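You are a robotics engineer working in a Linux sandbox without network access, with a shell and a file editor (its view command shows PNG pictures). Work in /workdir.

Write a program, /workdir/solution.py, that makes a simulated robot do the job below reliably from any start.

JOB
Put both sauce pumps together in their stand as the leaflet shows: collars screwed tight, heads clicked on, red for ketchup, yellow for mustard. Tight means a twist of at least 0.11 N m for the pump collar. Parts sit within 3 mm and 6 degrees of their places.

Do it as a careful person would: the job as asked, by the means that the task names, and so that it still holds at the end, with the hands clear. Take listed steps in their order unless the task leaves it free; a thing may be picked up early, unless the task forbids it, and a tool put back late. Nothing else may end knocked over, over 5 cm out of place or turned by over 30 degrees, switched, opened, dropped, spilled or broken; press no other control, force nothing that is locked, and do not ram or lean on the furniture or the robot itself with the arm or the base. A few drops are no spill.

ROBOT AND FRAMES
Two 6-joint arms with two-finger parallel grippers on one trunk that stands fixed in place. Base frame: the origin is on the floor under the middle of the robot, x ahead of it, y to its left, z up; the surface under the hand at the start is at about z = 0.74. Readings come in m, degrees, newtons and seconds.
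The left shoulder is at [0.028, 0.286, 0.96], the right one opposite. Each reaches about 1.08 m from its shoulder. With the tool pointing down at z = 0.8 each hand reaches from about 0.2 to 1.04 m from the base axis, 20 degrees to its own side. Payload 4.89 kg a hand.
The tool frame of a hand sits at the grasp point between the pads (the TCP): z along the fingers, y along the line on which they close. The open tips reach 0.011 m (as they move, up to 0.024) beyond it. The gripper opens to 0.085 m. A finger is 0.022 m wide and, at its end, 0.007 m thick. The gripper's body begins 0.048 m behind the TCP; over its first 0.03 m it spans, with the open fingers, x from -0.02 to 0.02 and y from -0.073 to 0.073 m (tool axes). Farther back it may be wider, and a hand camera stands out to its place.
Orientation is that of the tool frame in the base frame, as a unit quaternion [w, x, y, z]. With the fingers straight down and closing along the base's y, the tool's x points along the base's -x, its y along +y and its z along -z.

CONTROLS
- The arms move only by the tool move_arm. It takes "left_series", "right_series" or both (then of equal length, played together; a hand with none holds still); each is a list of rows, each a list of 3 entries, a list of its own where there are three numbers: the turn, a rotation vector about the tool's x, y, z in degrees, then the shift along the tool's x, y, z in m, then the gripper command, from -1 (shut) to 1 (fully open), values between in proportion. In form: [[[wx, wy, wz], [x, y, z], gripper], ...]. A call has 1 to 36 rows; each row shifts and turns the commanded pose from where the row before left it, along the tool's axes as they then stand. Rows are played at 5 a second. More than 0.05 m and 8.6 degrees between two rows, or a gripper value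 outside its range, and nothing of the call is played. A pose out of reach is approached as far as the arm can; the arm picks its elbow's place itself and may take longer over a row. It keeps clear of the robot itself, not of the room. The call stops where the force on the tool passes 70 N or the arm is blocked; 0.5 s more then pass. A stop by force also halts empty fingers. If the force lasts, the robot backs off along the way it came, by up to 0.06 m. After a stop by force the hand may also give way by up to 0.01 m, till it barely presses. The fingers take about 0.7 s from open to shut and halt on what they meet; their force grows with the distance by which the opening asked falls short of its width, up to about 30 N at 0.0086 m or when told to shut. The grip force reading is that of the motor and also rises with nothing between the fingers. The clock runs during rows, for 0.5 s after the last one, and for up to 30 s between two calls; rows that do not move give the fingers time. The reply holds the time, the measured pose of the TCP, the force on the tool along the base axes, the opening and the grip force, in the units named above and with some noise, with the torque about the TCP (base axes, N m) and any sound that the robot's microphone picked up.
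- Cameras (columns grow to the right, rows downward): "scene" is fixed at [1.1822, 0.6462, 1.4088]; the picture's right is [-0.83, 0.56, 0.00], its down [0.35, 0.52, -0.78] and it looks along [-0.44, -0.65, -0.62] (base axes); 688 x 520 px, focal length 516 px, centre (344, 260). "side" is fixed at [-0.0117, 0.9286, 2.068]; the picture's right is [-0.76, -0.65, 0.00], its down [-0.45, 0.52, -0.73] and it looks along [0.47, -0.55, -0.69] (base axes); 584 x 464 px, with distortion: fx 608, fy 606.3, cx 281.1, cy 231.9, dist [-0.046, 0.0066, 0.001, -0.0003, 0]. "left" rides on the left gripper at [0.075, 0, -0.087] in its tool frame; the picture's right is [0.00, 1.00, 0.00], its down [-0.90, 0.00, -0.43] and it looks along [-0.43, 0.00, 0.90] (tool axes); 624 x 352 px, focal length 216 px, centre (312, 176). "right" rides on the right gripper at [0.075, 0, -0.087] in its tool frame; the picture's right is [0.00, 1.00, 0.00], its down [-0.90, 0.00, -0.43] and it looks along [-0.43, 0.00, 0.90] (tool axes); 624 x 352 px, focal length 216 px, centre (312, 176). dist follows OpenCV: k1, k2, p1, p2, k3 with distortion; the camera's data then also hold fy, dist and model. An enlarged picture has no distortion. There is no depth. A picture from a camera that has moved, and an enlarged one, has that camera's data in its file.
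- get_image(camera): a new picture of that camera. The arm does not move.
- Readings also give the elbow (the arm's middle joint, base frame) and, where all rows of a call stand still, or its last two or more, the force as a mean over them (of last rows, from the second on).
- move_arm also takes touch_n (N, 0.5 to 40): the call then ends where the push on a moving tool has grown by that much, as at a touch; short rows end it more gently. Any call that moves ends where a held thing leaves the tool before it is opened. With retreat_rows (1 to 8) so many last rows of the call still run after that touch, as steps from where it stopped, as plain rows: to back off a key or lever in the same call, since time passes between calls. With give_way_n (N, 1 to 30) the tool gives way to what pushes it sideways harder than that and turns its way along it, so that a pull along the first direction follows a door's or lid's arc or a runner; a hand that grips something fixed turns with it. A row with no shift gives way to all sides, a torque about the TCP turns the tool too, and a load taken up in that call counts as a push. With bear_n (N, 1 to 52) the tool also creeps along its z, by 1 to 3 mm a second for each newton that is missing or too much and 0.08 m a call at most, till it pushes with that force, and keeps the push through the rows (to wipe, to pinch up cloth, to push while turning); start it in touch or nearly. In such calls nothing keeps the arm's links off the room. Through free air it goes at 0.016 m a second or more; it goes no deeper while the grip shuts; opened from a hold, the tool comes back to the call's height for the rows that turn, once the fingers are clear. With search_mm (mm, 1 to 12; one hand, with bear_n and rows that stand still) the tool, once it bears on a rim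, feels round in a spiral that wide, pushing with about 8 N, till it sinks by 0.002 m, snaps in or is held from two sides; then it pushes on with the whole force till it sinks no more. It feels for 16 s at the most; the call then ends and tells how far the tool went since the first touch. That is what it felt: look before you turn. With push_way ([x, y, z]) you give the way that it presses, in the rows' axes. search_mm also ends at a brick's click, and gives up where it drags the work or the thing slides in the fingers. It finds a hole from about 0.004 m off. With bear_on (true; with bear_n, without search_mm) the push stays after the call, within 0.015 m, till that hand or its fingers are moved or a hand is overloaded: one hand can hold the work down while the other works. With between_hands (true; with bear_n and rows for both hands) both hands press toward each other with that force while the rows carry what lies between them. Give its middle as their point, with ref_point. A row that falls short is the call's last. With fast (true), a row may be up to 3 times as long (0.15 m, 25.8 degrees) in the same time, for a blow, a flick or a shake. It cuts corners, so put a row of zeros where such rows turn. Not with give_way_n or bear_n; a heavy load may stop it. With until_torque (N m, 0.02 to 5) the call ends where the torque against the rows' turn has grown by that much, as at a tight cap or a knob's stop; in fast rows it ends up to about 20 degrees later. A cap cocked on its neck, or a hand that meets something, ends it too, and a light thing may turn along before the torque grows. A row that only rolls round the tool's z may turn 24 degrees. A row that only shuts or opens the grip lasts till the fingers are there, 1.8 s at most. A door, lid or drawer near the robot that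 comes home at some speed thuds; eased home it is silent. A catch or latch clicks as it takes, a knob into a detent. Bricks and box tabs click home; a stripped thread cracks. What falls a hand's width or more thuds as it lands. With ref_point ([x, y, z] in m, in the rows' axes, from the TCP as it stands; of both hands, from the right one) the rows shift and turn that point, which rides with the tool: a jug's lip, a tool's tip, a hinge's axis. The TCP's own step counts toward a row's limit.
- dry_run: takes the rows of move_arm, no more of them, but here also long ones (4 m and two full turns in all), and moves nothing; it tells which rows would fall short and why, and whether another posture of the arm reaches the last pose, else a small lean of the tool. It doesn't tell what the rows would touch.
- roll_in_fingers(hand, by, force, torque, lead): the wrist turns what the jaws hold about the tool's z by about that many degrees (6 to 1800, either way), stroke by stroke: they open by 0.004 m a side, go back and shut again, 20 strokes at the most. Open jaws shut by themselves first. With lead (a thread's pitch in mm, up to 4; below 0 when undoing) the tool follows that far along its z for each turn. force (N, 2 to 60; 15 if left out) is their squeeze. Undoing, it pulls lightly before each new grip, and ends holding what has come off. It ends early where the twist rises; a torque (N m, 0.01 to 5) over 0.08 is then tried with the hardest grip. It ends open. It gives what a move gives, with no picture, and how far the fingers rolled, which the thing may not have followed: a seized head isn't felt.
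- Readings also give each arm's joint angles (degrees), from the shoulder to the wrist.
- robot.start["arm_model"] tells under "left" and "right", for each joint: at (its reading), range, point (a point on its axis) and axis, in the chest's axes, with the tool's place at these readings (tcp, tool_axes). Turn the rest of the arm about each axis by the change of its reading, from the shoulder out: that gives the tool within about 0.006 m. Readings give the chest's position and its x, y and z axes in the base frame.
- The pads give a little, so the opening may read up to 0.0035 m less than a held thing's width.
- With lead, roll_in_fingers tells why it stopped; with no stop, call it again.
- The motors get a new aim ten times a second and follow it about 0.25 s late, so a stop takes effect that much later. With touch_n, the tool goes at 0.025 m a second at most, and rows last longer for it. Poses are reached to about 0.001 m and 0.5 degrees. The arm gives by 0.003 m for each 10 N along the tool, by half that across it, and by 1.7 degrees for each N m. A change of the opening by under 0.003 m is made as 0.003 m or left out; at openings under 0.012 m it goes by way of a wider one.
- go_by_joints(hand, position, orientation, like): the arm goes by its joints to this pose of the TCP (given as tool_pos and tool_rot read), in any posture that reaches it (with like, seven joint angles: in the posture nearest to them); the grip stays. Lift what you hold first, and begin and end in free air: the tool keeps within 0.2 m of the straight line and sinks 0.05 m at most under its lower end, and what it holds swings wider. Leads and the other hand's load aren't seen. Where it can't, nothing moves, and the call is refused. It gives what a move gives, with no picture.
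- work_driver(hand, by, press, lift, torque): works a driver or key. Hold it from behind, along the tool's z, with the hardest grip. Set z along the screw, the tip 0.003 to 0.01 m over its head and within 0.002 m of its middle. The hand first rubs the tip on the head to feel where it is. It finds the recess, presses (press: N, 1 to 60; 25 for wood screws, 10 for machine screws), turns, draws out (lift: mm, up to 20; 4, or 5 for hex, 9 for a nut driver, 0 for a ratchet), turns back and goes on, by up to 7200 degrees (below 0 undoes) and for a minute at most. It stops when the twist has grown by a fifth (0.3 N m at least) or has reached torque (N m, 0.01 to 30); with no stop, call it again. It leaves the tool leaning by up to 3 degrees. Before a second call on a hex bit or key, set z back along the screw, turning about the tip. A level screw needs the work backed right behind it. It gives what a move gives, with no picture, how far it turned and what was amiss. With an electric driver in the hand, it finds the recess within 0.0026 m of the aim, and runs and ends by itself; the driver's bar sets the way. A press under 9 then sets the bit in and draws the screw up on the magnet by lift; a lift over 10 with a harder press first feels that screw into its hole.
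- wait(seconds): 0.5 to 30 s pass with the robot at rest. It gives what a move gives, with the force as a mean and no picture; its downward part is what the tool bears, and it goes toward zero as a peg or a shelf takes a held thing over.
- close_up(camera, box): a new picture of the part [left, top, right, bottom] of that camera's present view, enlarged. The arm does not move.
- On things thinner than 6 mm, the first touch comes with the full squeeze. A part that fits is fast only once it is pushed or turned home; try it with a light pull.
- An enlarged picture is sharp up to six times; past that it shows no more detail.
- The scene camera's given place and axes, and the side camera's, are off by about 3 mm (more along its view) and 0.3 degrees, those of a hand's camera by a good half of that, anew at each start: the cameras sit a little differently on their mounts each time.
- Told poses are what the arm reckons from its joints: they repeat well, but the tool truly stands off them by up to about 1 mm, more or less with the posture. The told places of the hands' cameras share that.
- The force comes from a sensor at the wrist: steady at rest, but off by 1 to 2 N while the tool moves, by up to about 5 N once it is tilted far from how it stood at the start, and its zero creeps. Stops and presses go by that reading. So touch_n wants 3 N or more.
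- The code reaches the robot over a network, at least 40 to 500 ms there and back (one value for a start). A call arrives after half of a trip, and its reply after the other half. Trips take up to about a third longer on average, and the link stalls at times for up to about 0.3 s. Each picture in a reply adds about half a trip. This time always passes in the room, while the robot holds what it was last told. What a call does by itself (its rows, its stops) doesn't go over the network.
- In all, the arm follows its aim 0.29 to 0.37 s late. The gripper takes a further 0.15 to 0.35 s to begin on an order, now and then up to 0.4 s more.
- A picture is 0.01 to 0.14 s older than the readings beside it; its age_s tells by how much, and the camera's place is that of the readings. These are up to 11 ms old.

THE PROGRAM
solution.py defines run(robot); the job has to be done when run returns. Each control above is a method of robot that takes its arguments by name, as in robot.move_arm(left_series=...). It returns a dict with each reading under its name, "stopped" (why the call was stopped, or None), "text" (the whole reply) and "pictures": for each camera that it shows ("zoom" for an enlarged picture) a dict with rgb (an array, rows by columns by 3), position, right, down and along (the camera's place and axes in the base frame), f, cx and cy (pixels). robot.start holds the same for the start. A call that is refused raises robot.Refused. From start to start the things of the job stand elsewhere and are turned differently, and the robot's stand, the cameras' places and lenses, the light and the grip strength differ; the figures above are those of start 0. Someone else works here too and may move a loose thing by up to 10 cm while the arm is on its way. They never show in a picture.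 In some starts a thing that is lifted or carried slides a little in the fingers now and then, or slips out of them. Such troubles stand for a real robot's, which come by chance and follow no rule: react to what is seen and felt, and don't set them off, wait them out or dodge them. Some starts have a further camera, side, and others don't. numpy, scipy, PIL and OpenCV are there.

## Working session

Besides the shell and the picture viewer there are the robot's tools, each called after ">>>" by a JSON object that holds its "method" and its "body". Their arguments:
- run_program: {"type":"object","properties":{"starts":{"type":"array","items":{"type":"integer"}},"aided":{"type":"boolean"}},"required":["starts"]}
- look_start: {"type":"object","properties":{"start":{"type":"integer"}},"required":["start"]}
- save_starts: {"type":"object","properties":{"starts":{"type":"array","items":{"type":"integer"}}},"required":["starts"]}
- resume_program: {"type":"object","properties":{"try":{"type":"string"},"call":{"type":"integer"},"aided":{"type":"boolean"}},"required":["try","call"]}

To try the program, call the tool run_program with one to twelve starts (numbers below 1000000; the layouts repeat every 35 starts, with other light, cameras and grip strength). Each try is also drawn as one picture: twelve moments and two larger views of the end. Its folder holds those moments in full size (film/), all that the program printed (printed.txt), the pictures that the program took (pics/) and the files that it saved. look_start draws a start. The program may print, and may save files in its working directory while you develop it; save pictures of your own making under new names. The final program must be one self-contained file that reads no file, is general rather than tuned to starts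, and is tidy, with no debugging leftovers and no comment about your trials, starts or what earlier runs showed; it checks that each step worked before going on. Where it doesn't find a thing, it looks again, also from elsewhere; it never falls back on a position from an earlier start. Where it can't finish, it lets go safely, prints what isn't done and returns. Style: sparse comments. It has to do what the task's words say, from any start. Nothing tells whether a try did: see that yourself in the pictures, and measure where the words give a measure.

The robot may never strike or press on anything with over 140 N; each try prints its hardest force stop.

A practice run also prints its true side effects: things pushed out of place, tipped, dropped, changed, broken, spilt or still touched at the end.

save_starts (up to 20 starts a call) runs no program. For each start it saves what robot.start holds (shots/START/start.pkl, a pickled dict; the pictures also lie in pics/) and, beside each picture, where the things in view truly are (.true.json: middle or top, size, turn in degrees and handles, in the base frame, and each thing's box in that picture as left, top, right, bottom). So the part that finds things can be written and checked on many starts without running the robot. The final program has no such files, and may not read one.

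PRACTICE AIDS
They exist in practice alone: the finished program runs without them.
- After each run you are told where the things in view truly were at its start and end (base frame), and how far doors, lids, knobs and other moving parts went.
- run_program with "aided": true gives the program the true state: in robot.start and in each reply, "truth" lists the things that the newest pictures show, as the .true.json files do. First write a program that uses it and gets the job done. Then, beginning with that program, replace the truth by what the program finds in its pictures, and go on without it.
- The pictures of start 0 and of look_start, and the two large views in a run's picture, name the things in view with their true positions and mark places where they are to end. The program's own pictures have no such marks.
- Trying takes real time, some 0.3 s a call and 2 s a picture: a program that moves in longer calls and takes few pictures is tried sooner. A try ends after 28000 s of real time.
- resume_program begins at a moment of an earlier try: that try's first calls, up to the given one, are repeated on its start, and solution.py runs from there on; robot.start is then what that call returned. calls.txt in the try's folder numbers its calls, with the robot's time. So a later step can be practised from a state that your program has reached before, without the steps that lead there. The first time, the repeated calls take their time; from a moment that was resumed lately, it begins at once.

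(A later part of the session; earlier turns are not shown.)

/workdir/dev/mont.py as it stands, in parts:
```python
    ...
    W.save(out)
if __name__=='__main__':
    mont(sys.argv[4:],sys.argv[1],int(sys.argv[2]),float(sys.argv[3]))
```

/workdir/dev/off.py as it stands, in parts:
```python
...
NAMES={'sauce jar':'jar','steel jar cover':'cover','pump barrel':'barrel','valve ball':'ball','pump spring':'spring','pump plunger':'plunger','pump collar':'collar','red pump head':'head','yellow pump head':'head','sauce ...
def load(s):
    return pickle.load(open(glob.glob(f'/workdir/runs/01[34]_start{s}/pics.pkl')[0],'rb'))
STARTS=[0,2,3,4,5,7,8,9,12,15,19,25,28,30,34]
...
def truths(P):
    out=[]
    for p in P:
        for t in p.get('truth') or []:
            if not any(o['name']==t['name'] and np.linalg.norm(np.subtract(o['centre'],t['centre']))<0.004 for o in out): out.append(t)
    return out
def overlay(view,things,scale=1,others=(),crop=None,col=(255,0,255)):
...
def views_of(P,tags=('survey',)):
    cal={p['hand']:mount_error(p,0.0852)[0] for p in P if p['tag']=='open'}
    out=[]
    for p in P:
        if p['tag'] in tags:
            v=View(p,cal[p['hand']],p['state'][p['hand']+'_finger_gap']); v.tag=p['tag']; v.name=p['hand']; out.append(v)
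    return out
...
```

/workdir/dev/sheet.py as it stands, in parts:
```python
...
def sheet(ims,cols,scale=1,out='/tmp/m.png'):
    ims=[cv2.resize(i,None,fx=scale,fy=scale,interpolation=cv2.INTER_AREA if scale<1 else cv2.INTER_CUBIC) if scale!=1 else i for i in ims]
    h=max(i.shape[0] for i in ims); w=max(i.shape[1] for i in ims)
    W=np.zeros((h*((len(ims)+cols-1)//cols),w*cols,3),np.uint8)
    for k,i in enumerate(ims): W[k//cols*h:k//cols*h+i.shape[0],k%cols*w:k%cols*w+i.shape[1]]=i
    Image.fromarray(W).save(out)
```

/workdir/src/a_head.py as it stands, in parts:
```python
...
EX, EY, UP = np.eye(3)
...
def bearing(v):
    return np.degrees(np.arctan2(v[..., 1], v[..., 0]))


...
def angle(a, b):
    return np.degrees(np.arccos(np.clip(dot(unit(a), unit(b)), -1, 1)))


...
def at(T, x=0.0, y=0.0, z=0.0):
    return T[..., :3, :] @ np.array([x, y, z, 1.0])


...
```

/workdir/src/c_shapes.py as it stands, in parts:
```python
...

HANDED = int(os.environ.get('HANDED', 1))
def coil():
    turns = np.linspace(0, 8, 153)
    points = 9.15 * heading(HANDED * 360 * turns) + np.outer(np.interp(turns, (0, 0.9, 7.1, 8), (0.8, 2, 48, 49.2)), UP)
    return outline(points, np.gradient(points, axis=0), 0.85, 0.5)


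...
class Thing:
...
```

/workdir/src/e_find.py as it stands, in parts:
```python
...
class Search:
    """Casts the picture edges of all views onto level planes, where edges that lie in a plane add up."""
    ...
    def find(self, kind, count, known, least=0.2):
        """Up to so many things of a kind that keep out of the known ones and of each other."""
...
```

```bash
cd /workdir && cat dev/off.py dev/sheet.py dev/collect1.py; cat /tmp/t7.py; cat /tmp/t8.py
```

```text
import pickle,glob,sys,time,os
sys.path.insert(0,'/workdir/dev'); sys.path.insert(0,'/workdir')
from sheet import sheet
for _f in sorted(glob.glob('/workdir/src/[a-y]_*.py')): exec(compile(open(_f).read(),_f,'exec'))
np.set_printoptions(precision=2,suppress=True,linewidth=170)
NAMES={'sauce jar':'jar','steel jar cover':'cover','pump barrel':'barrel','valve ball':'ball','pump spring':'spring','pump plunger':'plunger','pump collar':'collar','red pump head':'head','yellow pump head':'head','sauce pump stand':'stand'}
def load(s):
    return pickle.load(open(glob.glob(f'/workdir/runs/01[34]_start{s}/pics.pkl')[0],'rb'))
STARTS=[0,2,3,4,5,7,8,9,12,15,19,25,28,30,34]
def tool_of(state,h):
    w,x,y,z=state[h+'_tool_rot']; T=pose(state[h+'_tool_pos']); T[:3,:3]=Rotation.from_quat([x,y,z,w]).as_matrix(); return T
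def truths(P):
    out=[]
    for p in P:
        for t in p.get('truth') or []:
            if not any(o['name']==t['name'] and np.linalg.norm(np.subtract(o['centre'],t['centre']))<0.004 for o in out): out.append(t)
    return out
def overlay(view,things,scale=1,others=(),crop=None,col=(255,0,255)):
    im=view.rgb.astype(np.uint8); o=np.zeros(2)
    if crop is not None:
        uv,d=view.project(crop[0]); r=int(crop[1]*view.f/d)
        o=np.round(uv-r); 
        im=cv2.warpAffine(im,np.array([[1,0,-o[0]],[0,1,-o[1]]],float),(2*r,2*r)); scale=crop[2]/(2*r)
    im=cv2.resize(im,None,fx=scale,fy=scale,interpolation=cv2.INTER_CUBIC)
    for t in things:
        for u,v in (contour(t,view,others)[1]-o+0.5)*scale-0.5: cv2.circle(im,(int(round(u)),int(round(v))),0 if scale<1.2 else 1,col,-1)
    return im
def residuals(t,views,groups,others=()):
    """median signed residual (mm, along 'outward' from the given ref) per edge group"""
    out=[]
    for g in groups:
        tt=Thing(t.kind,t.T,shape=Shape(t.shape.solids,[g],t.shape.height/MM))
        r=[]
        for v in views:
            pts,uv,nrm,gain,w=contour(tt,v,others)
            if len(pts)<3: continue
            E=Evidence(tt,[v],others,0.0015)
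            if len(E.weight)!=len(pts): continue
            k=np.argmax(E.strength*np.exp(-0.5*(E.where/np.linalg.norm(gain,axis=1)[:,None]/0.0008)**2),1); i=np.arange(len(k))
            r.append(np.c_[apply(inverse(t.T),pts),gain@t.T[:3,:3],E.where[i,k],E.strength[i,k]])
        out.append(np.vstack(r) if r else np.zeros((0,8)))
    return out
def views_of(P,tags=('survey',)):
    cal={p['hand']:mount_error(p,0.0852)[0] for p in P if p['tag']=='open'}
    out=[]
    for p in P:
        if p['tag'] in tags:
            v=View(p,cal[p['hand']],p['state'][p['hand']+'_finger_gap']); v.tag=p['tag']; v.name=p['hand']; out.append(v)
    return out
def from_truth(t):
    k=NAMES.get(t['name'])
    if k is None: return None
    c=np.array(t['centre']); H=SHAPES[k].height
    return k,c,t['tilt'],t['yaw']
def regress(r,circ=True):
    r=r[r[:,7]>0.3]
    if len(r)<10: return None
    rad=unit(r[:,:3]*(1,1,0)); A=np.c_[dot(r[:,3:6],rad),r[:,5]]*1e-3; b=r[:,6]; w=r[:,7]/np.linalg.norm(r[:,3:6],axis=1)*1000
    x=np.zeros(2)
    for i in range(8):
        e=(b-A@x)*1000/np.linalg.norm(r[:,3:6],axis=1); ww=w/(1+(e/0.3)**2)
        x=np.linalg.solve(A.T@(A*ww[:,None]**2)+np.eye(2)*1e-1,A.T@(b*ww**2))
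    return x,np.median(np.abs(e)),len(r)
import pickle,sys,numpy as np,cv2
from PIL import Image
def sheet(ims,cols,scale=1,out='/tmp/m.png'):
    ims=[cv2.resize(i,None,fx=scale,fy=scale,interpolation=cv2.INTER_AREA if scale<1 else cv2.INTER_CUBIC) if scale!=1 else i for i in ims]
    h=max(i.shape[0] for i in ims); w=max(i.shape[1] for i in ims)
    W=np.zeros((h*((len(ims)+cols-1)//cols),w*cols,3),np.uint8)
    for k,i in enumerate(ims): W[k//cols*h:k//cols*h+i.shape[0],k%cols*w:k%cols*w+i.shape[1]]=i
    Image.fromarray(W).save(out)
import pickle, time
CAMERA_AT = np.array([0.075, 0, -0.087])
CAMERA_AXES = np.array([[0, 1, 0], [-0.9021, 0, -0.4314], [-0.4314, 0, 0.9021]])
class B:
    def __init__(s, robot): s.r = robot; s.last = robot.start; s.grip = {'left': 1., 'right': 1.}; s.pics = []
    def tool(s, h):
        w, x, y, z = s.last[h + '_tool_rot']; T = pose(s.last[h + '_tool_pos']); T[:3, :3] = Rotation.from_quat([x, y, z, w]).as_matrix(); return T
    def play(s, paths, **k):
        n = max(map(len, paths.values()))
        for i in range(0, n, 36):
            ser = {}
            for h, P in paths.items():
                A = s.tool(h); rows = []
                for j in range(i, min(n, i + 36)):
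                    T = P[min(j, len(P) - 1)]
                    rows.append([turn_between(A, T).tolist(), (inverse(A) @ T)[:3, 3].tolist(), s.grip[h]]); A = T
                ser[h + '_series'] = rows
            s.last = s.r.move_arm(**ser, **k)
            if s.last['stopped']: print('STOP', s.last['text'])
    def shot(s, h, box, tag):
        r = s.r.close_up(camera=h, box=[int(v) for v in box])
        p = dict(r['pictures']['zoom']); p.update(tag=tag, hand=h, box=box, truth=r.get('truth'), state={k: v for k, v in s.last.items() if k not in ('pictures', 'text', 'truth', 'arm_model')}, keys=list(r))
        s.pics.append(p)
    def pixel(s, h, X):
        c = CAMERA_AXES @ (at(inverse(s.tool(h)), *X) - CAMERA_AT)
        return 312 + 215.8 * c[0] / c[2], 176 + 215.8 * c[1] / c[2], c[2]
def run(robot):
    b = B(robot); t0 = time.time()
    def spot(h, k):
        sd = SIDE[h]; k = k if sd > 0 else 7 - k
        x = (0.69, 0.87)[k % 2]; y = sd * (-0.03 + 0.08 * k)
        T = frame((0, 0, 0), -UP + EX * (0, 0.25)[k % 2], -sd * EY)
        return shifted(T, np.array([x, y, 1.135]) - at(T, *CAMERA_AT))
    b.play({h: line(b.tool(h), shifted(b.tool(h), UP * (1.05 - b.tool(h)[2, 3]))) for h in SIDE})
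    for h in SIDE: b.shot(h, [156, 150, 468, 326], 'open')
    for k in range(8):
        b.play({h: line(b.tool(h), spot(h, k)) for h in SIDE})
        for h in SIDE:
            T = b.tool(h)
            u, v, _ = b.pixel(h, [0.8, T[1, 3], TABLE]); u = int(np.clip(u, 176, 448))
            b.shot(h, [u - 176, 0, u + 176, 199], 'survey')
    def jline(h, B):
        qa, qb = joints_for(h, b.tool(h))[0], joints_for(h, B)[0]
        n = 1
        while True:
            P = arm_at(h, qa + (qb - qa) * np.linspace(0, 1, n + 1)[:, None])[0]
            if all(np.linalg.norm((P[i + 1] - P[i])[:3, 3]) < 0.045 and np.linalg.norm(turn_between(P[i], P[i + 1])) < 8 for i in range(n)): return list(P[1:])
            n += 1
    covers = {}
    for p in b.pics:
        for t in p['truth']:
            if 'cover' in t['name']: covers['left' if t['centre'][1] > 0 else 'right'] = np.array(t['centre'])
    for k, yaw in enumerate((0, 70, -70, -140, 0)):
        goal = {}
        for h in SIDE:
            T = frame((0, 0, 0), -UP + EX * (0.0 if k < 4 else 0.4), -heading(SIDE[h] * yaw))
            X = covers[h] + 0
            goal[h] = shifted(T, X - at(T, 0.02, 0, 0.14))
            if k == 0: goal[h] = shifted(goal[h], UP * 0.02)
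        if k == 0: b.play({h: jline(h, shifted(goal[h], UP * 0.04 - EX * 0.08)) for h in SIDE})
        for h in SIDE:
            if joints_for(h, goal[h])[1] < 0: goal[h] = shifted(goal[h], -EX * 0.04)
        if min(joints_for(h, goal[h])[1] for h in SIDE) < 0: continue
        b.play({h: jline(h, goal[h]) for h in SIDE})
        for h in SIDE:
            u, v, d = b.pixel(h, covers[h]); hh = 215.8 * 0.052 / d; w = hh * 624 / 352
            u = np.clip(u, w, 624 - w); v = np.clip(v, hh, 352 - hh)
            b.shot(h, [u - w, v - hh, u + w, v + hh], 'cover')
            if k == 0:
                b.shot(h, [190, 196, 260, 236], 'tipA'); b.shot(h, [364, 196, 434, 236], 'tipB')
    for g, tag in ((0.0, 'half'), (-1.0, 'shut')):
        b.grip = {'left': g, 'right': g}
        b.play({h: [b.tool(h)] * 6 for h in SIDE})
        for h in SIDE: b.shot(h, [224, 185, 400, 284], tag)
    pickle.dump(b.pics, open('pics.pkl', 'wb'))
exec(open('/workdir/dev/off.py').read())
S=[int(a) for a in sys.argv[1:]] or STARTS
for s in S:
    P=load(s); TR=[x for x in map(from_truth,truths(P)) if x]; V=views_of(P); t0=time.time()
    se=Search(V,(0.44,-0.64),(1.12,0.64)); known=[]; msg=[]
    for kind,n in (('left board',1),('right board',1),('stand',1),('leaflet',1),('jar',2),('cover',2),('head',2),('barrel',2),('collar',2),('plunger',2),('spring',2),('ball',2)):
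        t1=time.time(); F=se.find(kind,n,known); known+=F; m=f'{kind[:7]:7s} {time.time()-t1:.1f}s'
        for t in F:
            c=t.middle if kind!='head' else at(t.T,0.0155,0,0.011)
            tr=[x for x in TR if x[0]==kind]
            x=min(tr,key=lambda x:np.linalg.norm(x[1]-c)) if tr else None
            if x and (np.linalg.norm(x[1]-c)<0.1 or kind!='head'): m+=f' | {t.coarse:.2f} {t.score:.2f} e={(c-x[1])*1000} tilt {angle(t.axis,UP):.0f}/{x[2]}'
            else: m+=f' | {t.coarse:.2f} {t.score:.2f} {c*1000} yaw {bearing(t.T[:3,0]):.0f} tilt {angle(t.axis,UP):.0f} {t.colour}'
        rest=[t for t in se.tried if all(np.linalg.norm(t.middle-f.middle)>0.03 for f in F)]
        if rest: b=max(rest,key=lambda t:t.score); m+=f' || next {b.coarse:.2f} {b.score:.2f}'
        msg.append(m)
    print('START',s,round(time.time()-t0,1)); print('\n'.join(msg))
    pickle.dump([(t.kind,t.T,t.colour) for t in known],open(f'/tmp/found{s}.pkl','wb'))
exec(open('/workdir/dev/off.py').read())
F=pickle.load(open('/tmp/found0.pkl','rb'))
ims=[]
for f in sorted(glob.glob('runs/005_start0/*.pkl')):
    n=os.path.basename(f)[:-4]
    if not any(k in n for k in sys.argv[1:]): continue
    p=pickle.load(open(f,'rb'))
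    if 'rgb' not in p: continue
    v=View(p,np.zeros(3),0.085)
    c=[Thing(k,T) for k,T,_ in F if k in n]
    if 'spring' in n and n.startswith('rtop'): c=[Thing('spring',shifted(frame((0.666,-0.456,0.75),heading(79+90),UP),-0.025*heading(169)))]
    if not c: continue
    t=min(c,key=lambda t:np.linalg.norm(v.project(t.middle)[0]-v.size/2))
    best=None
    for k in range(12 if 'spring' in n else 1):
        u=fit(Thing(t.kind,t.T@pose(turn=UP*30*k)),[v],freedom(0.003,(3,3,15) if 'spring' in n else 2),tries=1500)
        if best is None or u.score>best.score: best=u
    print(n,best.score)
    ims.append(overlay(v,[best],crop=(best.middle,0.034 if t.kind!='ball' else 0.016,460)))
sheet(ims,4)
```

```bash
cd /workdir && python3 - <<'E'
import re
p='src/c_shapes.py'; s=open(p).read()
s=s.replace("HANDED = int(os.environ.get('HANDED', 1))\n","").replace("HANDED * 360 * turns","360 * turns")
open(p,'w').write(s)
E
cat > dev/t7.py <<'E'
exec(open('/workdir/dev/off.py').read())
from multiprocessing import Pool
def one(s):
    P=load(s); TR=[x for x in map(from_truth,truths(P)) if x]; V=views_of(P); t0=time.time()
    se=Search(V,(0.44,-0.64),(1.12,0.64)); known=[]; msg=[]
    for kind,n in (('left board',1),('right board',1),('stand',1),('leaflet',1),('jar',2),('cover',2),('head',2),('barrel',2),('collar',2),('plunger',2),('spring',2),('ball',2)):
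        t1=time.time(); F=se.find(kind,n,known); known+=F; m=f'{kind[:6]}:'; bad=len(F)<n
        for t in F:
            c=t.middle if kind!='head' else at(t.T,0.0155,0,0.011)
            tr=[x for x in TR if x[0]==kind]
            x=min(tr,key=lambda x:np.linalg.norm(x[1]-c)) if tr else None
            if x and (np.linalg.norm(x[1]-c)<0.1 or kind!='head'):
                e=np.linalg.norm(c-x[1])*1000; dt=abs(angle(t.axis,UP)-x[2])
                m+=f' {t.score:.2f}'
                if e>(3 if kind!='head' else 7) or (dt>4 and kind!='ball'): m+=f'[e={(c-x[1])*1000} tilt {angle(t.axis,UP):.0f}/{x[2]}]'
            else: m+=f' {t.score:.2f}'+(f'{t.colour[0]}' if t.colour else '')
        rest=[t for t in se.tried if all(np.linalg.norm(t.middle-f.middle)>0.03 for f in F)]
        if bad: m+=' MISSING'
        if rest and (bad or kind not in FLAT): b=max(rest,key=lambda t:t.score); m+=f' ({b.score:.2f})'
        msg.append(m)
    pickle.dump([(t.kind,t.T,t.colour) for t in known],open(f'/tmp/found{s}.pkl','wb'))
    return f'START {s} {time.time()-t0:.0f}s '+'; '.join(msg)
if __name__=='__main__':
    S=[int(a) for a in sys.argv[1:]] or STARTS
    with Pool(2) as p:
        for m in p.imap(one,S): print(m)
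E
OMP_NUM_THREADS=1 OPENBLAS_NUM_THREADS=1 python3 dev/t7.py
```

```text
START 0 10s left b: 0.46b; right : 0.53g; stand: 0.37; leafle: 0.35; jar: 0.65 0.50 (0.15); cover: 0.57 0.57 (0.15); head: 0.66y 0.52 (0.00); barrel: 0.42 0.40 (0.24); collar: 0.51 0.41 (0.07); plunge: 0.53 0.34 (0.19); spring: 0.25[e=[ 4.38 -0.91 -0.72] tilt 90/90] 0.23 (0.13); ball: 0.38 0.32 (0.15)
START 2 10s left b: 0.42b; right : 0.49g; stand: 0.34; leafle: 0.23; jar: 0.63 0.48 (0.13); cover: 0.46 MISSING (0.22); head: 0.64y 0.43 (0.07); barrel: 0.39 0.25[e=[ 37.56 221.96 -43.15] tilt 89/0] (0.23); collar: 0.46 0.42 (0.33); plunge: 0.40 0.30 (0.24); spring: 0.23 MISSING (0.12); ball: 0.26 MISSING (0.18)
START 3 10s left b: 0.45b; right : 0.54g; stand: 0.40; leafle: 0.44; jar: 0.67 0.60 (0.12); cover: 0.61 0.55 (0.18); head: 0.64y 0.49 (0.00); barrel: 0.60 0.42 (0.17); collar: 0.56 0.50 (0.15); plunge: 0.49 0.44 (0.27); spring: 0.33[e=[ 1.09 -2.83 -0.21] tilt 90/90] 0.24 (0.12); ball: 0.44 0.36 (0.15)
START 4 10s left b: 0.49b; right : 0.53g; stand: 0.38; leafle: 0.41; jar: 0.65 0.61 (0.13); cover: 0.57 0.56 (0.13); head: 0.72y 0.54 (0.03); barrel: 0.42 0.37 (0.28); collar: 0.48 0.44 (0.17); plunge: 0.44 0.43 (0.22); spring: 0.27 0.24[e=[-0.59 -0.46  8.06] tilt 1/0] (0.13); ball: 0.35 0.30 (0.16)
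START 5 10s left b: 0.48b; right : 0.48g; stand: 0.35; leafle: 0.22; jar: 0.57 MISSING (0.51); cover: 0.59 MISSING (0.15); head: 0.61 0.44y (0.11); barrel: 0.42 0.37 (0.27); collar: 0.51 0.50[e=[ 1.26  1.73 -0.83] tilt 18/22] (0.23); plunge: 0.42 0.39 (0.22); spring: 0.25 0.22 (0.11); ball: 0.44 0.29 (0.16)
START 7 11s left b: 0.48b; right : 0.53g; stand: 0.38; leafle: MISSING (0.20); jar: 0.69 0.62 (0.14); cover: 0.61 0.56 (0.21); head: 0.68y 0.49[e=[ 2.04  0.56 -1.46] tilt 22/29] (0.10); barrel: 0.58 0.43 (0.18); collar: 0.49 0.45 (0.26); plunge: 0.48 0.37 (0.23); spring: 0.23 0.23 (0.17); ball: 0.44 0.35 (0.16)
START 8 10s left b: 0.53b; right : 0.51g; stand: 0.32; leafle: 0.40; jar: 0.56 0.52 (0.14); cover: 0.56 0.54 (0.14); head: 0.64y MISSING (0.19); barrel: 0.47 0.43 (0.18); collar: 0.47 0.46 (0.10); plunge: 0.41 0.41 (0.22); spring: 0.28 0.24 (0.15); ball: 0.35 0.31 (0.15)
START 9 10s left b: 0.50b; right : 0.53g; stand: 0.35; leafle: 0.20; jar: 0.66 0.57 (0.26); cover: MISSING (0.58); head: 0.58y 0.51 (0.00); barrel: 0.46 0.40 (0.29); collar: 0.54 0.46 (0.31); plunge: 0.51 0.35 (0.24); spring: 0.25 MISSING (0.20); ball: 0.34 MISSING (0.19)
START 12 10s left b: 0.49b; right : 0.46g; stand: 0.33; leafle: 0.39; jar: 0.66 0.57 (0.13); cover: 0.60 0.41 (0.13); head: 0.53y 0.48 (0.04); barrel: 0.43 0.43 (0.17); collar: 0.52 0.48 (0.12); plunge: 0.42 0.42 (0.18); spring: 0.27[e=[ 1.07 -7.83 -0.09] tilt 89/90] 0.22 (0.15); ball: 0.46 0.31 (0.15)
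START 15 10s left b: 0.47b; right : 0.48g; stand: 0.33; leafle: 0.21; jar: 0.62 0.55 (0.12); cover: 0.49 MISSING (0.55); head: 0.60y 0.56 (0.12); barrel: 0.53 0.37 (0.24); collar: 0.38 0.34[e=[ 234.81 -266.44   -2.35] tilt 18/0] (0.25); plunge: 0.52 0.46 (0.22); spring: 0.27[e=[ 7.64 -2.29  8.52] tilt 91/90] MISSING (0.12); ball: 0.33 0.31[e=[253.7   56.67  -8.18] tilt 0/0] (0.19)
START 19 11s left b: 0.53b; right : 0.53g; stand: 0.36; leafle: MISSING (0.20); jar: 0.65 0.58 (0.13); cover: 0.60[e=[ 2.94 -0.29 -1.18] tilt 0/0] 0.55 (0.15); head: 0.62y 0.56 (0.09); barrel: 0.56 0.45[e=[ 3.26 -0.22 -2.05] tilt 86/87] (0.14); collar: 0.54 0.50 (0.24); plunge: 0.44 0.44 (0.21); spring: 0.25[e=[ 3.26 -0.01  0.87] tilt 1/0] 0.21 (0.16); ball: 0.33 0.27 (0.21)
START 25 10s left b: 0.44b; right : 0.53g; stand: 0.38; leafle: 0.22; jar: 0.66 0.55 (0.18); cover: 0.56 MISSING (0.22); head: 0.68y 0.41[e=[ 0.12  1.77 -1.78] tilt 17/13] (0.02); barrel: 0.43 0.40 (0.28); collar: 0.50 0.48 (0.27); plunge: 0.43[e=[-1.24  1.33  4.48] tilt 95/86] 0.40 (0.19); spring: 0.35 MISSING (0.13); ball: 0.30 0.29 (0.18)
START 28 10s left b: 0.45b; right : 0.49g; stand: 0.35; leafle: 0.38; jar: 0.68 0.51 (0.11); cover: 0.50 0.46 (0.16); head: 0.69y 0.51 (0.02); barrel: 0.44 0.37 (0.22); collar: 0.50 0.43 (0.23); plunge: 0.50 0.41 (0.19); spring: 0.24 0.23[e=[ 5.5  -2.17 -0.33] tilt 89/90] (0.15); ball: 0.45 0.29 (0.17)
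START 30 10s left b: 0.46b; right : 0.47g; stand: 0.32; leafle: 0.33; jar: 0.65 0.58 (0.12); cover: 0.58 0.46[e=[ 0.91  1.39 -4.38] tilt 1/0] (0.15); head: 0.58y 0.49 (0.02); barrel: 0.46 0.40 (0.26); collar: 0.53 0.49 (0.10); plunge: 0.56 0.32 (0.19); spring: 0.25 MISSING (0.19); ball: 0.32 0.26[e=[ 1.31  1.07 -6.8 ] tilt 0/0] (0.20)
START 34 9s left b: 0.48b; right : 0.52g; stand: 0.35; leafle: 0.22; jar: 0.62 0.51 (0.16); cover: MISSING (0.45); head: 0.68y 0.43 (0.00); barrel: 0.41 0.28[e=[-4.68 -7.51 -1.  ] tilt 87/87] (0.27); collar: 0.46 0.45 (0.10); plunge: 0.39 0.32 (0.19); spring: 0.27 0.21[e=[ 3.33 -1.12 -0.68] tilt 89/90] (0.13); ball: 0.32 MISSING (0.18)
```

```bash
cd /workdir && cat > dev/t9.py <<'E'
exec(open('/workdir/dev/off.py').read())
s=int(sys.argv[1]); P=load(s); V=views_of(P)
F=[Thing(k,T,c) for k,T,c in pickle.load(open(f'/tmp/found{s}.pkl','rb'))]
idx=[int(a) for a in sys.argv[2:]] or range(16)
print([ (t['name'][-8:],np.round(np.array(t['centre'])*1000).astype(int).tolist(),t['tilt']) for t in truths(P)])
sheet([overlay(V[i],F) for i in idx],3)
E
python3 dev/t9.py 2 2 4 6 8 10 12 3 5 7 9 11 13
```

```text
[('mp stand', [741, 9, 765], 0), ('auce jar', [874, 393, 790], 0), ('ar cover', [880, 225, 759], 0), ('p barrel', [762, 328, 801], 0), ('lve ball', [676, 173, 756], 0), ('p spring', [919, 298, 773], 0), (' plunger', [767, 177, 787], 0), ('auce jar', [885, -416, 790], 11), ('ar cover', [880, -225, 759], 0), ('p barrel', [699, -170, 801], 0), ('lve ball', [846, -174, 756], 77), ('p spring', [751, -245, 773], 0), (' plunger', [740, -292, 787], 0), ('p collar', [722, 254, 756], 0), ('ump head', [681, 374, 759], 0), ('p collar', [648, -244, 754], 20)]
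```

View /tmp/m.png

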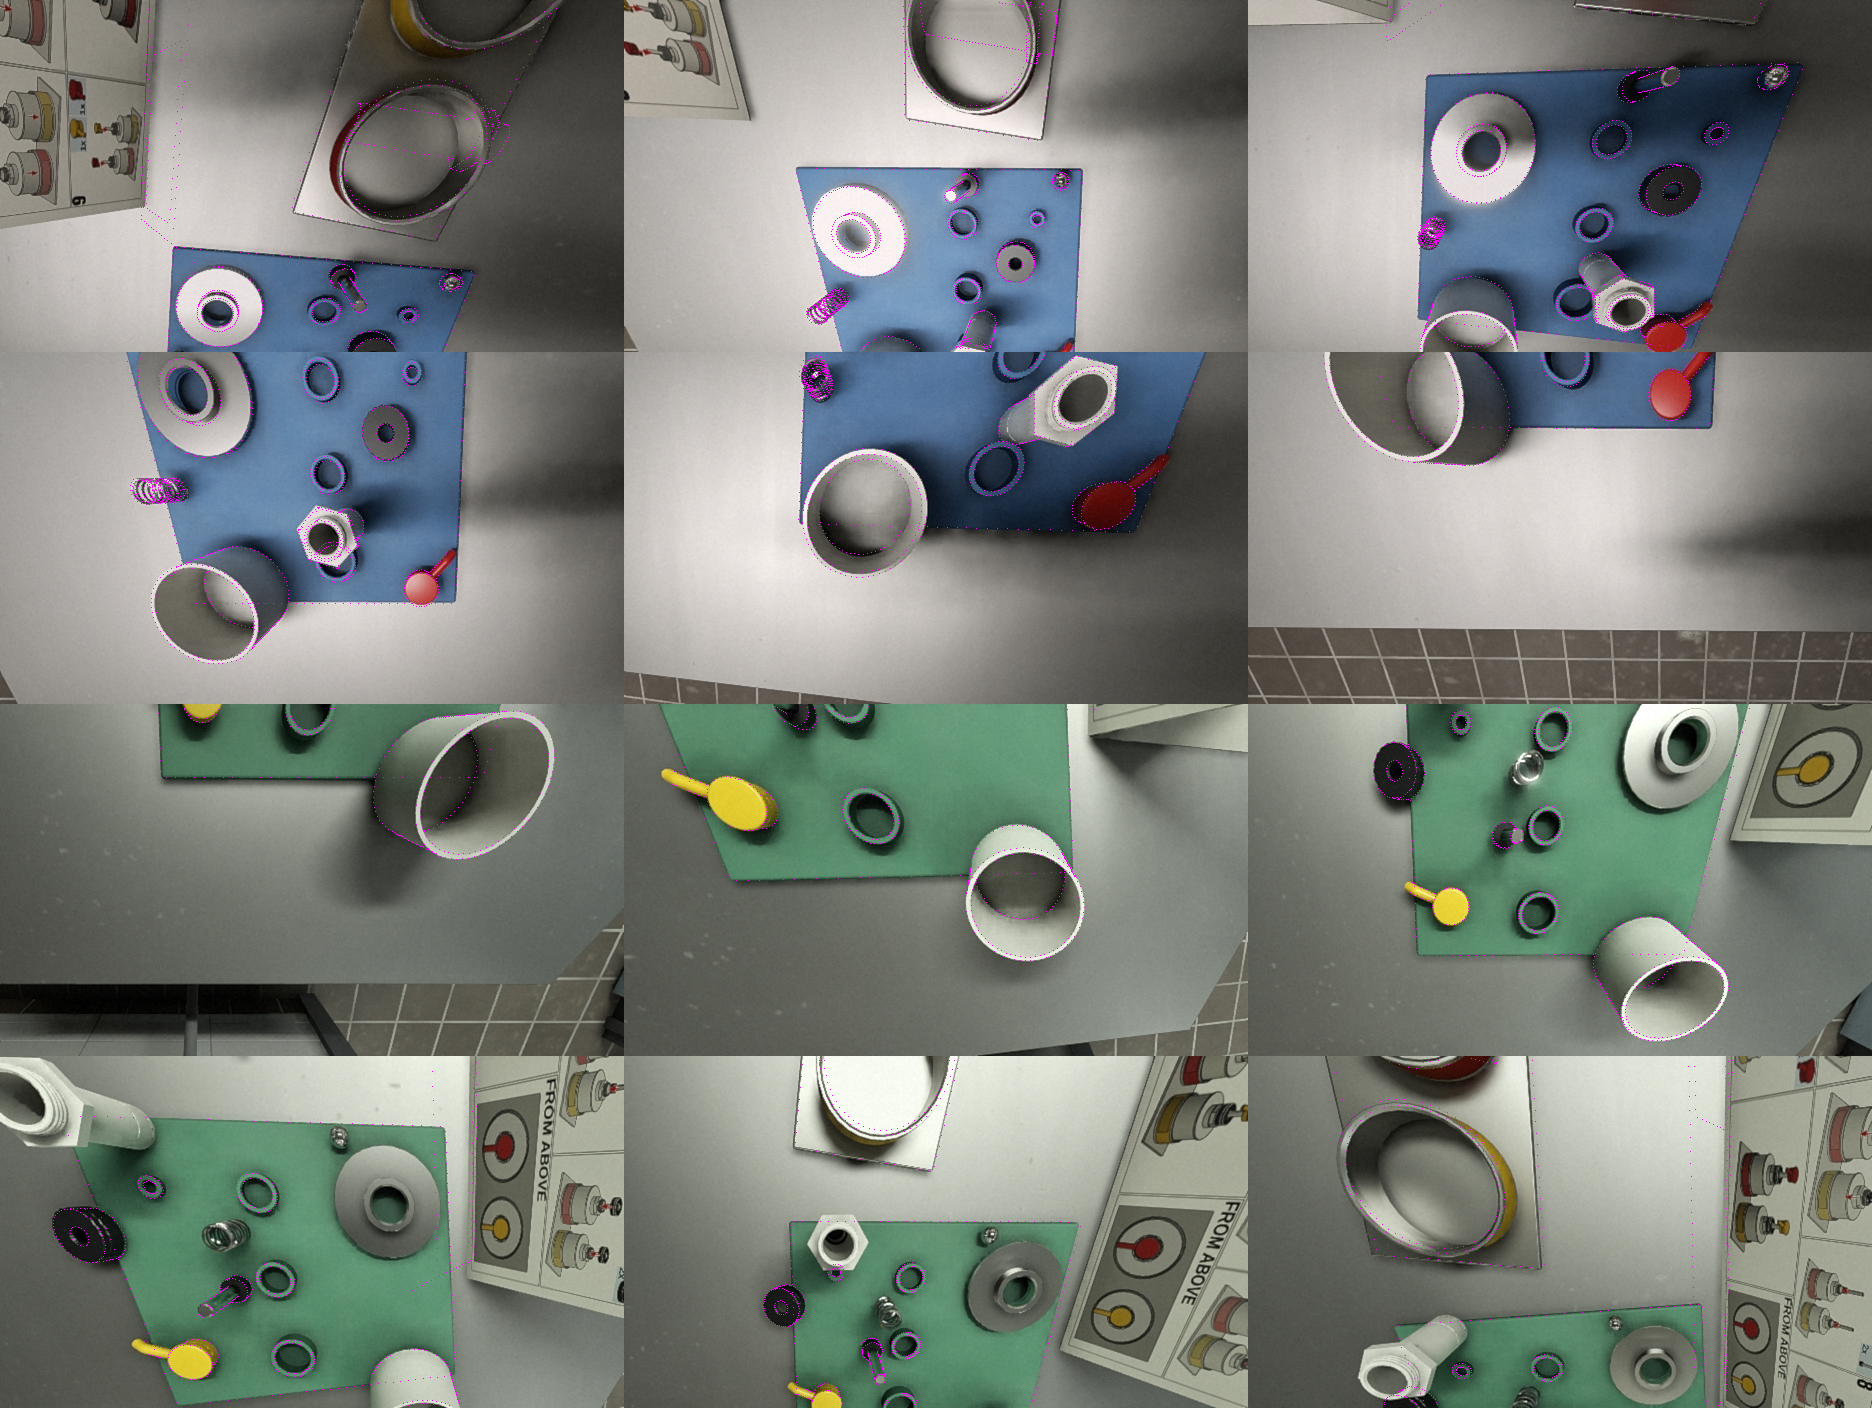

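```bash
cd /workdir && python3 - <<'E'
exec(open('/workdir/dev/off.py').read())
for s in STARTS:
    F=[Thing(k,T,c) for k,T,c in pickle.load(open(f'/tmp/found{s}.pkl','rb'))]
    L=[t for t in F if t.kind=='leaflet']
    tr=[t for t in truths(load(s)) if t['name'] not in NAMES]
    print(s,[(t.T[:3,3]*1000,round(bearing(t.T[:3,0]))) for t in L],tr[:1])
ims=[]
for s in (0,2,5,7,9,15):
    ims.append(np.array(__import__('PIL.Image').Image.open(glob.glob(f'shots/{s}/pics/*scene.png')[0]).convert('RGB')))
sheet(ims,3)
E
```

```text
0 [(array([1019.05, -117.57,  740.03]), 3)] []
2 [(array([965.37, -70.25, 740.14]), 178)] []
3 [(array([1028.48,   25.7 ,  740.49]), -1)] []
4 [(array([1012.32,   21.41,  739.99]), -2)] []
5 [(array([ 974.11, -106.  ,  740.04]), 179)] []
7 [] []
8 [(array([966.63,  43.75, 739.69]), 3)] []
9 [(array([966.01, -13.72, 740.02]), -177)] []
12 [(array([1027.55,   95.18,  740.27]), -1)] []
15 [(array([967.58,  83.84, 739.99]), -177)] []
19 [] []
25 [(array([963.58, -28.09, 740.04]), 180)] []
28 [(array([980.32, 164.71, 739.28]), 1)] []
30 [(array([570.15,  38.94, 740.45]), 180)] []
34 [(array([971.7 , -83.72, 740.16]), -177)] []
```

View /tmp/m.png

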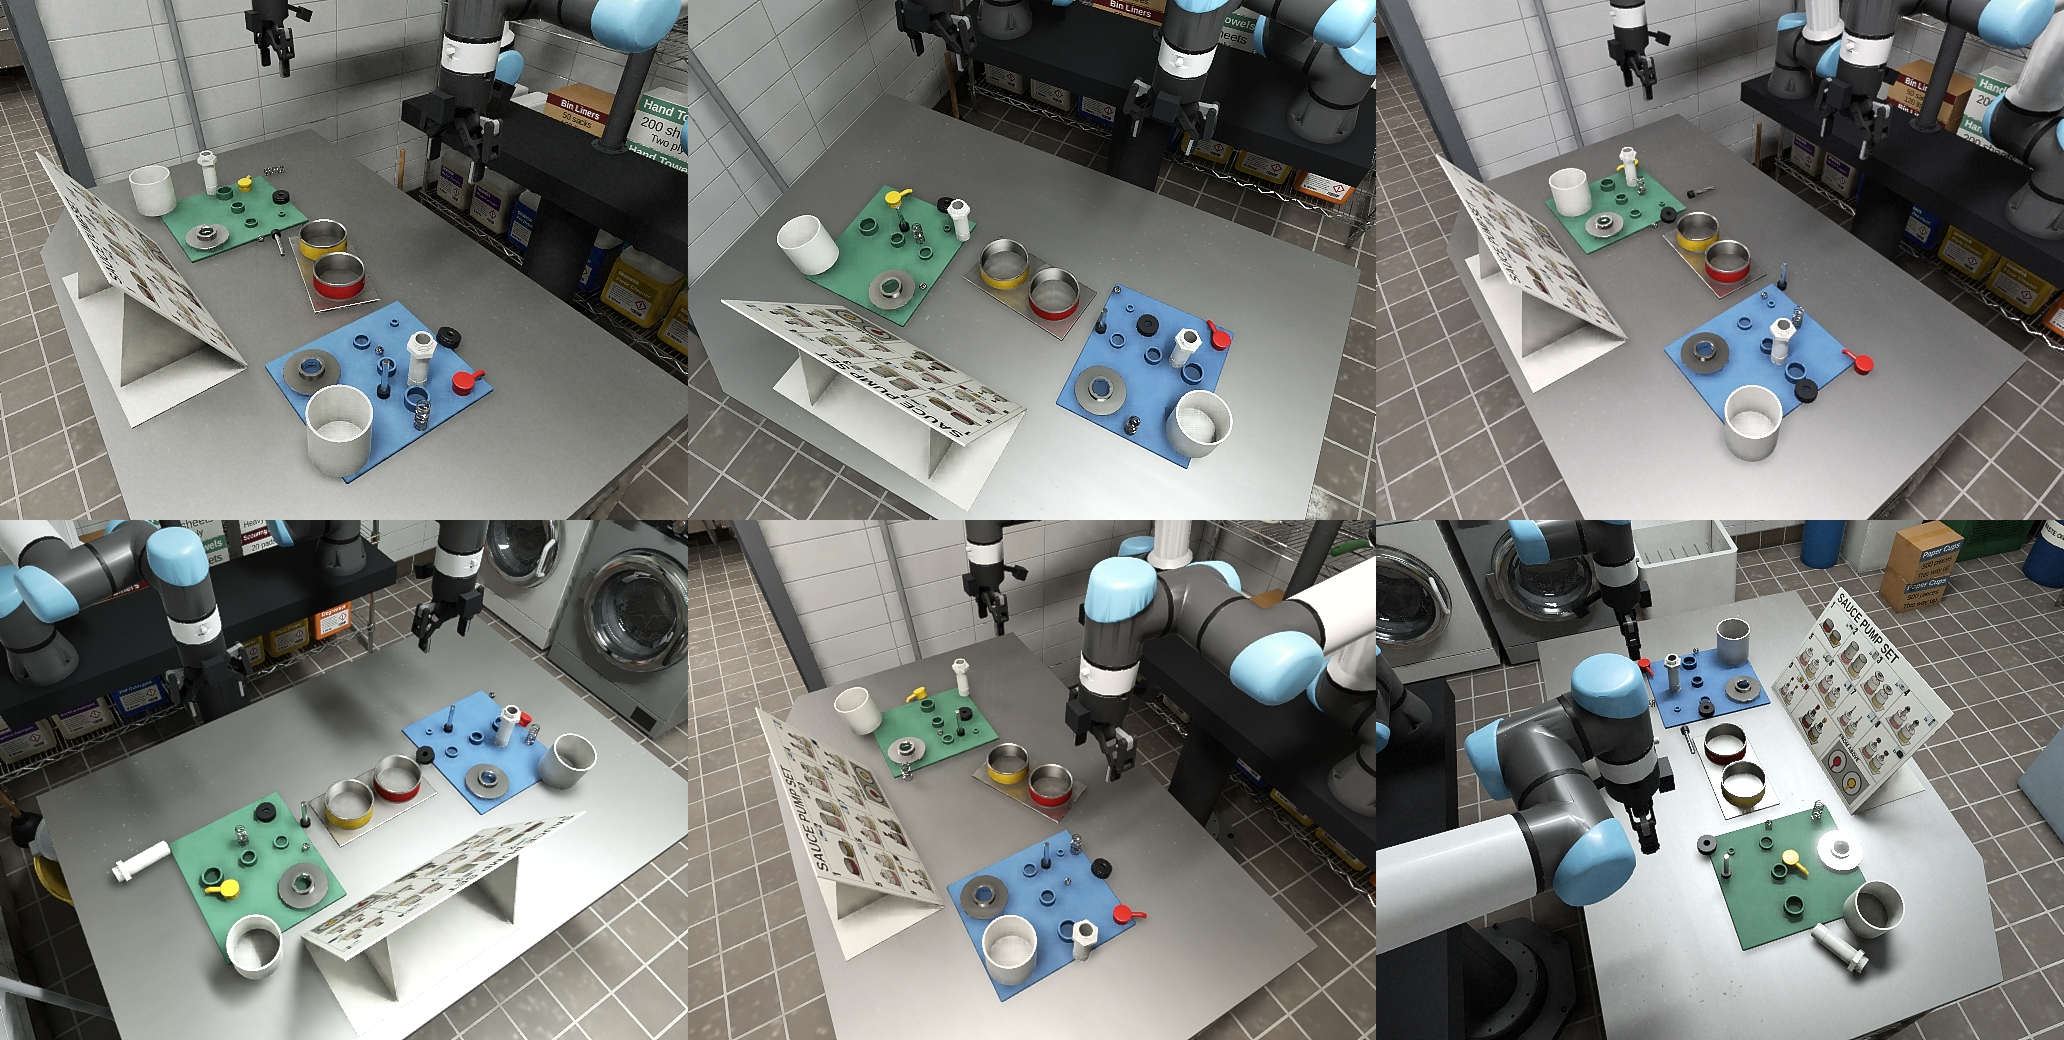

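```bash
cd /workdir && cat dev/e7.py dev/e8.py dev/e6.py; sed -n 1,200p dev/base0.py | head -90
```

```text
    h='right'; b.grip[h]=-1; b.grip['left']=1; R=down(0)
    W=np.array([0.772,0.0133,0])
    N=['collar','barrel','cover','jar','stand']
    def tr():
        r=b.call('get_image',camera='scene')
        print('     ',[(t['name'][-6:],t['centre'][2],t['yaw'],t['tilt']) for t in r['truth'] if abs(t['centre'][1]-0.013)<0.06 and any(n in t['name'] for n in N)])
    b.gap(h,0.055); b.go(h,W+[0,0,0.96],down(0))
    b.go('left',[0.75,0.16,1.0],down(-90)); b.rep('left')
    RH=down(-90,82); b.gap('left',0.062)
    b.go('left',[0.77,0.12,0.93],RH); b.rep('left'); print(b.last['left_joint angles'],b.last['left_elbow'])
    P=W+[0,0,0.8515]-RH[:,2]*0.0125
    b.go('left',P-RH[:,2]*0.06,RH); b.rep('left'); print(b.last['left_joint angles'],b.last['left_elbow'])
    b.go('left',P,RH,step=0.005,touch_n=5); b.rep('left'); print(b.last['left_joint angles'],b.last['left_elbow'])
    b.gap('left',0); b.rep('left','shut'); tr()
    szoom(b,sc,'scene',W+[0,0,0.875],0.08,f'c0')
    b.zoom('left',W+[0,0,0.87],0.04,'h0')
    b.go(h,W+[0,0,0.96],down(90+70)); b.rep(h)
    b.go(h,W+[0,0,0.8915],down(90+70),step=0.005,touch_n=5); b.rep(h)
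    szoom(b,sc,'scene',W+[0,0,0.875],0.08,f'c1')
    for i in range(8):
        b.gap(h,0); b.rep(h,'shut')
        b.call('move_arm',right_series=[[[0,0,10],[0,0,0.003/36],-1]]*14,until_torque=0.2); b.rep(h,'turn'); print(b.last['right_joint angles'][-1]); b.rep('left')
        tr()
        if i==0: szoom(b,sc,'scene',W+[0,0,0.875],0.08,f'c2')
        b.gap(h,0.05)
        b.go(h,W+[0,0,0.8915],down(90+70)); b.rep(h,'back')
    b.zoom('left',W+[0,0,0.87],0.04,'h1')
    h='right'; b.grip[h]=-1; b.grip['left']=-1; R=down(0)
    W=np.array([0.772,0.0133,0])
    N=['collar','barrel','plunger','head']
    def tr():
        r=b.call('get_image',camera='scene')
        print('     ',[(t['name'][-6:],t['centre'],t['yaw'],t['tilt']) for t in r['truth'] if abs(t['centre'][1]-0.013)<0.06 and any(n in t['name'] for n in N)])
    b.rep(h); tr()
    for i in range(12):
        b.call('move_arm',right_series=[[[0,0,3],[0,0,0],-1]]); t=[b.last['right_ft_torque'][2]]
        for k in range(2): t.append(b.call('wait',seconds=0.5)['right_ft_torque'][2])
        print(i,b.last['right_joint angles'][-1],t,b.last['left_finger_gap'])
        if np.mean(t)>0.3: break
    tr()
    b.gap(h,0.055); b.rep(h); tr()
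    b.go(h,W+[0,0,1.0]); b.go(h,[0.6,-0.3,1.0],down(0))
    b.gap('left',0.062); p,R=b.pose('left'); b.go('left',p-R[:,2]*0.07); b.go('left',p-R[:,2]*0.07+UP*0.12)
    h='left'
    b.go(h,[0.74,0.25,1.0],down(-90)); b.go(h,[0.74,0.3,1.0],down(0))
    p=pick([0.7485,0.329],0.755,0.034,0.055,0)
    P=np.array([0.8,0.25,1.02]); d=unit(P-sc['position']); z=unit(np.array([0,0,-1.])+d*d[2])
    show('head',0.015,0.04)
    R=frame(z,np.cross(d,z))
    if R[0,0]>0: R=frame(z,-np.cross(d,z))
    b.go(h,P,R); szoom(b,sc,'scene',P+z*0.015,0.05,'head_side2')
    R=down(-17)
    b.go(h,W+[0,0,1.0],R); b.go(h,W+[0,0,0.955],R); b.rep(h)
    b.go(h,W+[0,0,0.92],R,step=0.002,touch_n=4); b.rep(h,'touch'); tr()
    szoom(b,sc,'scene',W+[0,0,0.9],0.06,f'c0')
    for i in range(10):
        b.call('move_arm',left_series=[[[0,0,0],[0,0,0.0015],-1]]+[[[0,0,0],[0,0,0],-1]]*2); b.rep(h,'push'); tr()
        if b.last['left_force'][2]>35: break
    szoom(b,sc,'scene',W+[0,0,0.9],0.06,f'c1')
    h='right'; b.grip[h]=-1; b.grip['left']=1; R=down(0)
    W=np.array([0.772,0.0133,0])
    N=['collar','barrel','cover','jar','stand']
    def tr():
        r=b.call('get_image',camera='scene')
        print('     ',[(t['name'][-6:],t['centre'][2],t['yaw'],t['tilt']) for t in r['truth'] if abs(t['centre'][1]-0.013)<0.06 and any(n in t['name'] for n in N)])
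    tr()
    F=20
    for i in range(7):
        b.call('move_arm',right_series=[[[0,0,0],[0,0,0],-1]]*6,bear_n=F); b.rep(h,'bear')
        b.call('move_arm',right_series=[[[0,0,15],[0,0,0],-1]]*(10 if i==0 else 18),bear_n=F,until_torque=0.2); b.rep(h,'turn'); print(b.last['right_joint angles'][-1])
        tr()
        if i==3: F=35
        b.gap(h,0.052); b.rep(h,'open')
        p,R=b.pose(h); j=b.last['right_joint angles'][-1]
        n=int((j+110)/20)
        if n>0: b.call('move_arm',right_series=[[[0,0,-20],[0,0,0],b.grip[h]]]*n)
        p,R=b.pose(h)
        b.go(h,[W[0],W[1],max(p[2],0.885)],frame(-UP,R[:,0]))
        b.gap(h,0); b.rep(h,'shut')
    szoom(b,sc,'scene',W+[0,0,0.875],0.05,f'c1')
import numpy as np, cv2, pickle, time
from PIL import Image
from scipy.spatial.transform import Rotation as Rot
np.set_printoptions(precision=4, suppress=True, linewidth=160)
CAM_AT=np.array([0.075,0,-0.087])
CAM_ALONG=np.array([-0.4314,0,0.9021])
def unit(v):
    v=np.asarray(v,float); return v/np.linalg.norm(v)
def down(yaw,pitch=0):
    """tool x points along yaw+180 (camera side); yaw 0 is the start pose; pitch>0 tips fingers toward yaw"""
    return Rot.from_euler('z',yaw,degrees=True).as_matrix()@np.diag([-1.,1,-1])@Rot.from_euler('y',-pitch,degrees=True).as_matrix()
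class Bot:
    def __init__(s,robot):
        s.r=robot; s.last=robot.start; s.grip={'left':1.,'right':1.}; s.n=0
    def pose(s,h):
        q=s.last[h+'_tool_rot']
        return np.array(s.last[h+'_tool_pos']),Rot.from_quat([q[1],q[2],q[3],q[0]]).as_matrix()
    def call(s,name,**k):
        r=getattr(s.r,name)(**k)
        if 'left_tool_pos' in r: s.last=r
        return r
    def rows(s,h,p,R,grip=None,step=0.045,turn=8,p0=None,R0=None):
        if p0 is None: p0,R0=s.pose(h)
        if R is None: R=R0
        if grip is None: grip=s.grip[h]
        s.grip[h]=grip
        p=np.asarray(p,float)
        rv=Rot.from_matrix(R0.T@R).as_rotvec()
        n=int(max(1,np.ceil(np.linalg.norm(p-p0)/step),np.ceil(np.degrees(np.linalg.norm(rv))/turn)))
        out=[]
        for i in range(n):
            Ri=R0@Rot.from_rotvec(rv*i/n).as_matrix()
            out.append([np.degrees(rv/n).tolist(),(Ri.T@(p-p0)/n).tolist(),float(grip)])
        return out
    def go(s,h,p,R=None,grip=None,step=0.045,turn=8,**k):
        rows=s.rows(h,p,R,grip,step,turn)
        for i in range(0,len(rows),36):
            r=s.call('move_arm',**{h+'_series':rows[i:i+36]},**k)
            if r['stopped']: break
        return r
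    def gap(s,h,w,n=1):
        g=float(np.clip(w/0.085*2-1,-1,1)); s.grip[h]=g
        return s.call('move_arm',**{h+'_series':[[[0,0,0],[0,0,0],g]]*n})
    def rep(s,h,tag=''):
        r=s.last; p,R=s.pose(h)
        print(f"[{r['time_s']}] {tag} {h} p={p} z={R[:,2]} F={r[h+'_force']} T={r[h+'_ft_torque']} gap={r[h+'_finger_gap']} gf={r[h+'_grip_force']} stop={r['stopped']}",
              [l for l in r['text'].split('\n') if not l.startswith(('left_','right_','chest','time_s','left joints','right joints'))])
    def look(s,h,target,dist,yaw,pitch):
        R=down(yaw,pitch)
        p=np.asarray(target)-R@(CAM_AT+CAM_ALONG*dist)
        return s.go(h,p,R)
    def zoom(s,h,target,rad,name=None):
        p,R=s.pose(h)
        c=R.T@(np.asarray(target)-p)-CAM_AT
        d=c@CAM_ALONG; u=312+215.8*c[1]/d; v=176+215.8*(c@np.array([-0.9021,0,-0.4314]))/d
        hh=max(215.8*rad/d,29.4); w=hh*624/352
        u=np.clip(u,w,624-w); v=np.clip(v,hh,352-hh)
        r=s.call('close_up',camera=h,box=[int(round(u-w)),int(round(v-hh)),int(round(u+w)),int(round(v+hh))])
        pic=r['pictures']['zoom']
        if name:
            Image.fromarray(pic['rgb']).save(name+'.png'); pickle.dump(pic,open(name+'.pkl','wb'))
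        return pic
    def truth(s,names=None,cam='scene'):
        r=s.call('get_image',camera=cam)
        T=r['truth']
        if isinstance(T,dict): T=T.get('things',T)
        for t in T:
            if names is None or any(n in t['name'] for n in names): print('   T',t['name'],t['centre'],t['yaw'],t['tilt'],t['foot_top_z'],{k:v for k,v in t.items() if k not in('name','centre','yaw','tilt','foot_top_z','size','box')} or '')
        return T
def szoom(b,pic,cam,target,rad,name=None):
    d=np.asarray(target)-pic['position']; z=d@pic['along']; H,W=pic['rgb'].shape[:2]
    u=pic['cx']+pic['f']*(d@pic['right'])/z; v=pic['cy']+pic['f']*(d@pic['down'])/z
    hh=max(pic['f']*rad/z,H/12); w=hh*W/H
    u=np.clip(u,w,W-w); v=np.clip(v,hh,H-hh)
    r=b.call('close_up',camera=cam,box=[int(round(u-w)),int(round(v-hh)),int(round(u+w)),int(round(v+hh))])
    p=r['pictures']['zoom']; p['state']={k:v for k,v in b.last.items() if k not in('pictures','text')}
    if name:
        Image.fromarray(p['rgb']).save(name+'.png'); pickle.dump(p,open(name+'.pkl','wb'))
    return p
def frame(z,x):
    z=unit(z); x=unit(x-z*(z@x)); return np.stack([x,np.cross(z,x),z],1)
def tip(w): return 0.0243-0.0572+np.sqrt(0.0572**2-(w/2-0.0054)**2)
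UP=np.array([0,0,1.])
```

```bash
cd /workdir && python3 dev/t9.py 8 2 4 6 8 10 12 3 5 7 9 11 13
```

```text
[('mp stand', [699, 37, 765], 0), ('auce jar', [883, 432, 790], 0), ('ar cover', [880, 275, 759], 0), ('p barrel', [609, 298, 758], 87), ('lve ball', [737, 335, 756], 0), ('p spring', [755, 187, 750], 90), (' plunger', [759, 376, 787], 0), ('auce jar', [903, -371, 789], 9), ('ar cover', [865, -173, 759], 0), ('p barrel', [647, -369, 793], 0), ('lve ball', [658, -152, 756], 0), ('p spring', [644, -199, 765], 0), (' plunger', [743, -350, 787], 0), ('p collar', [675, 330, 756], 0), ('ump head', [764, 485, 752], 82), ('p collar', [717, -250, 756], 0)]
```

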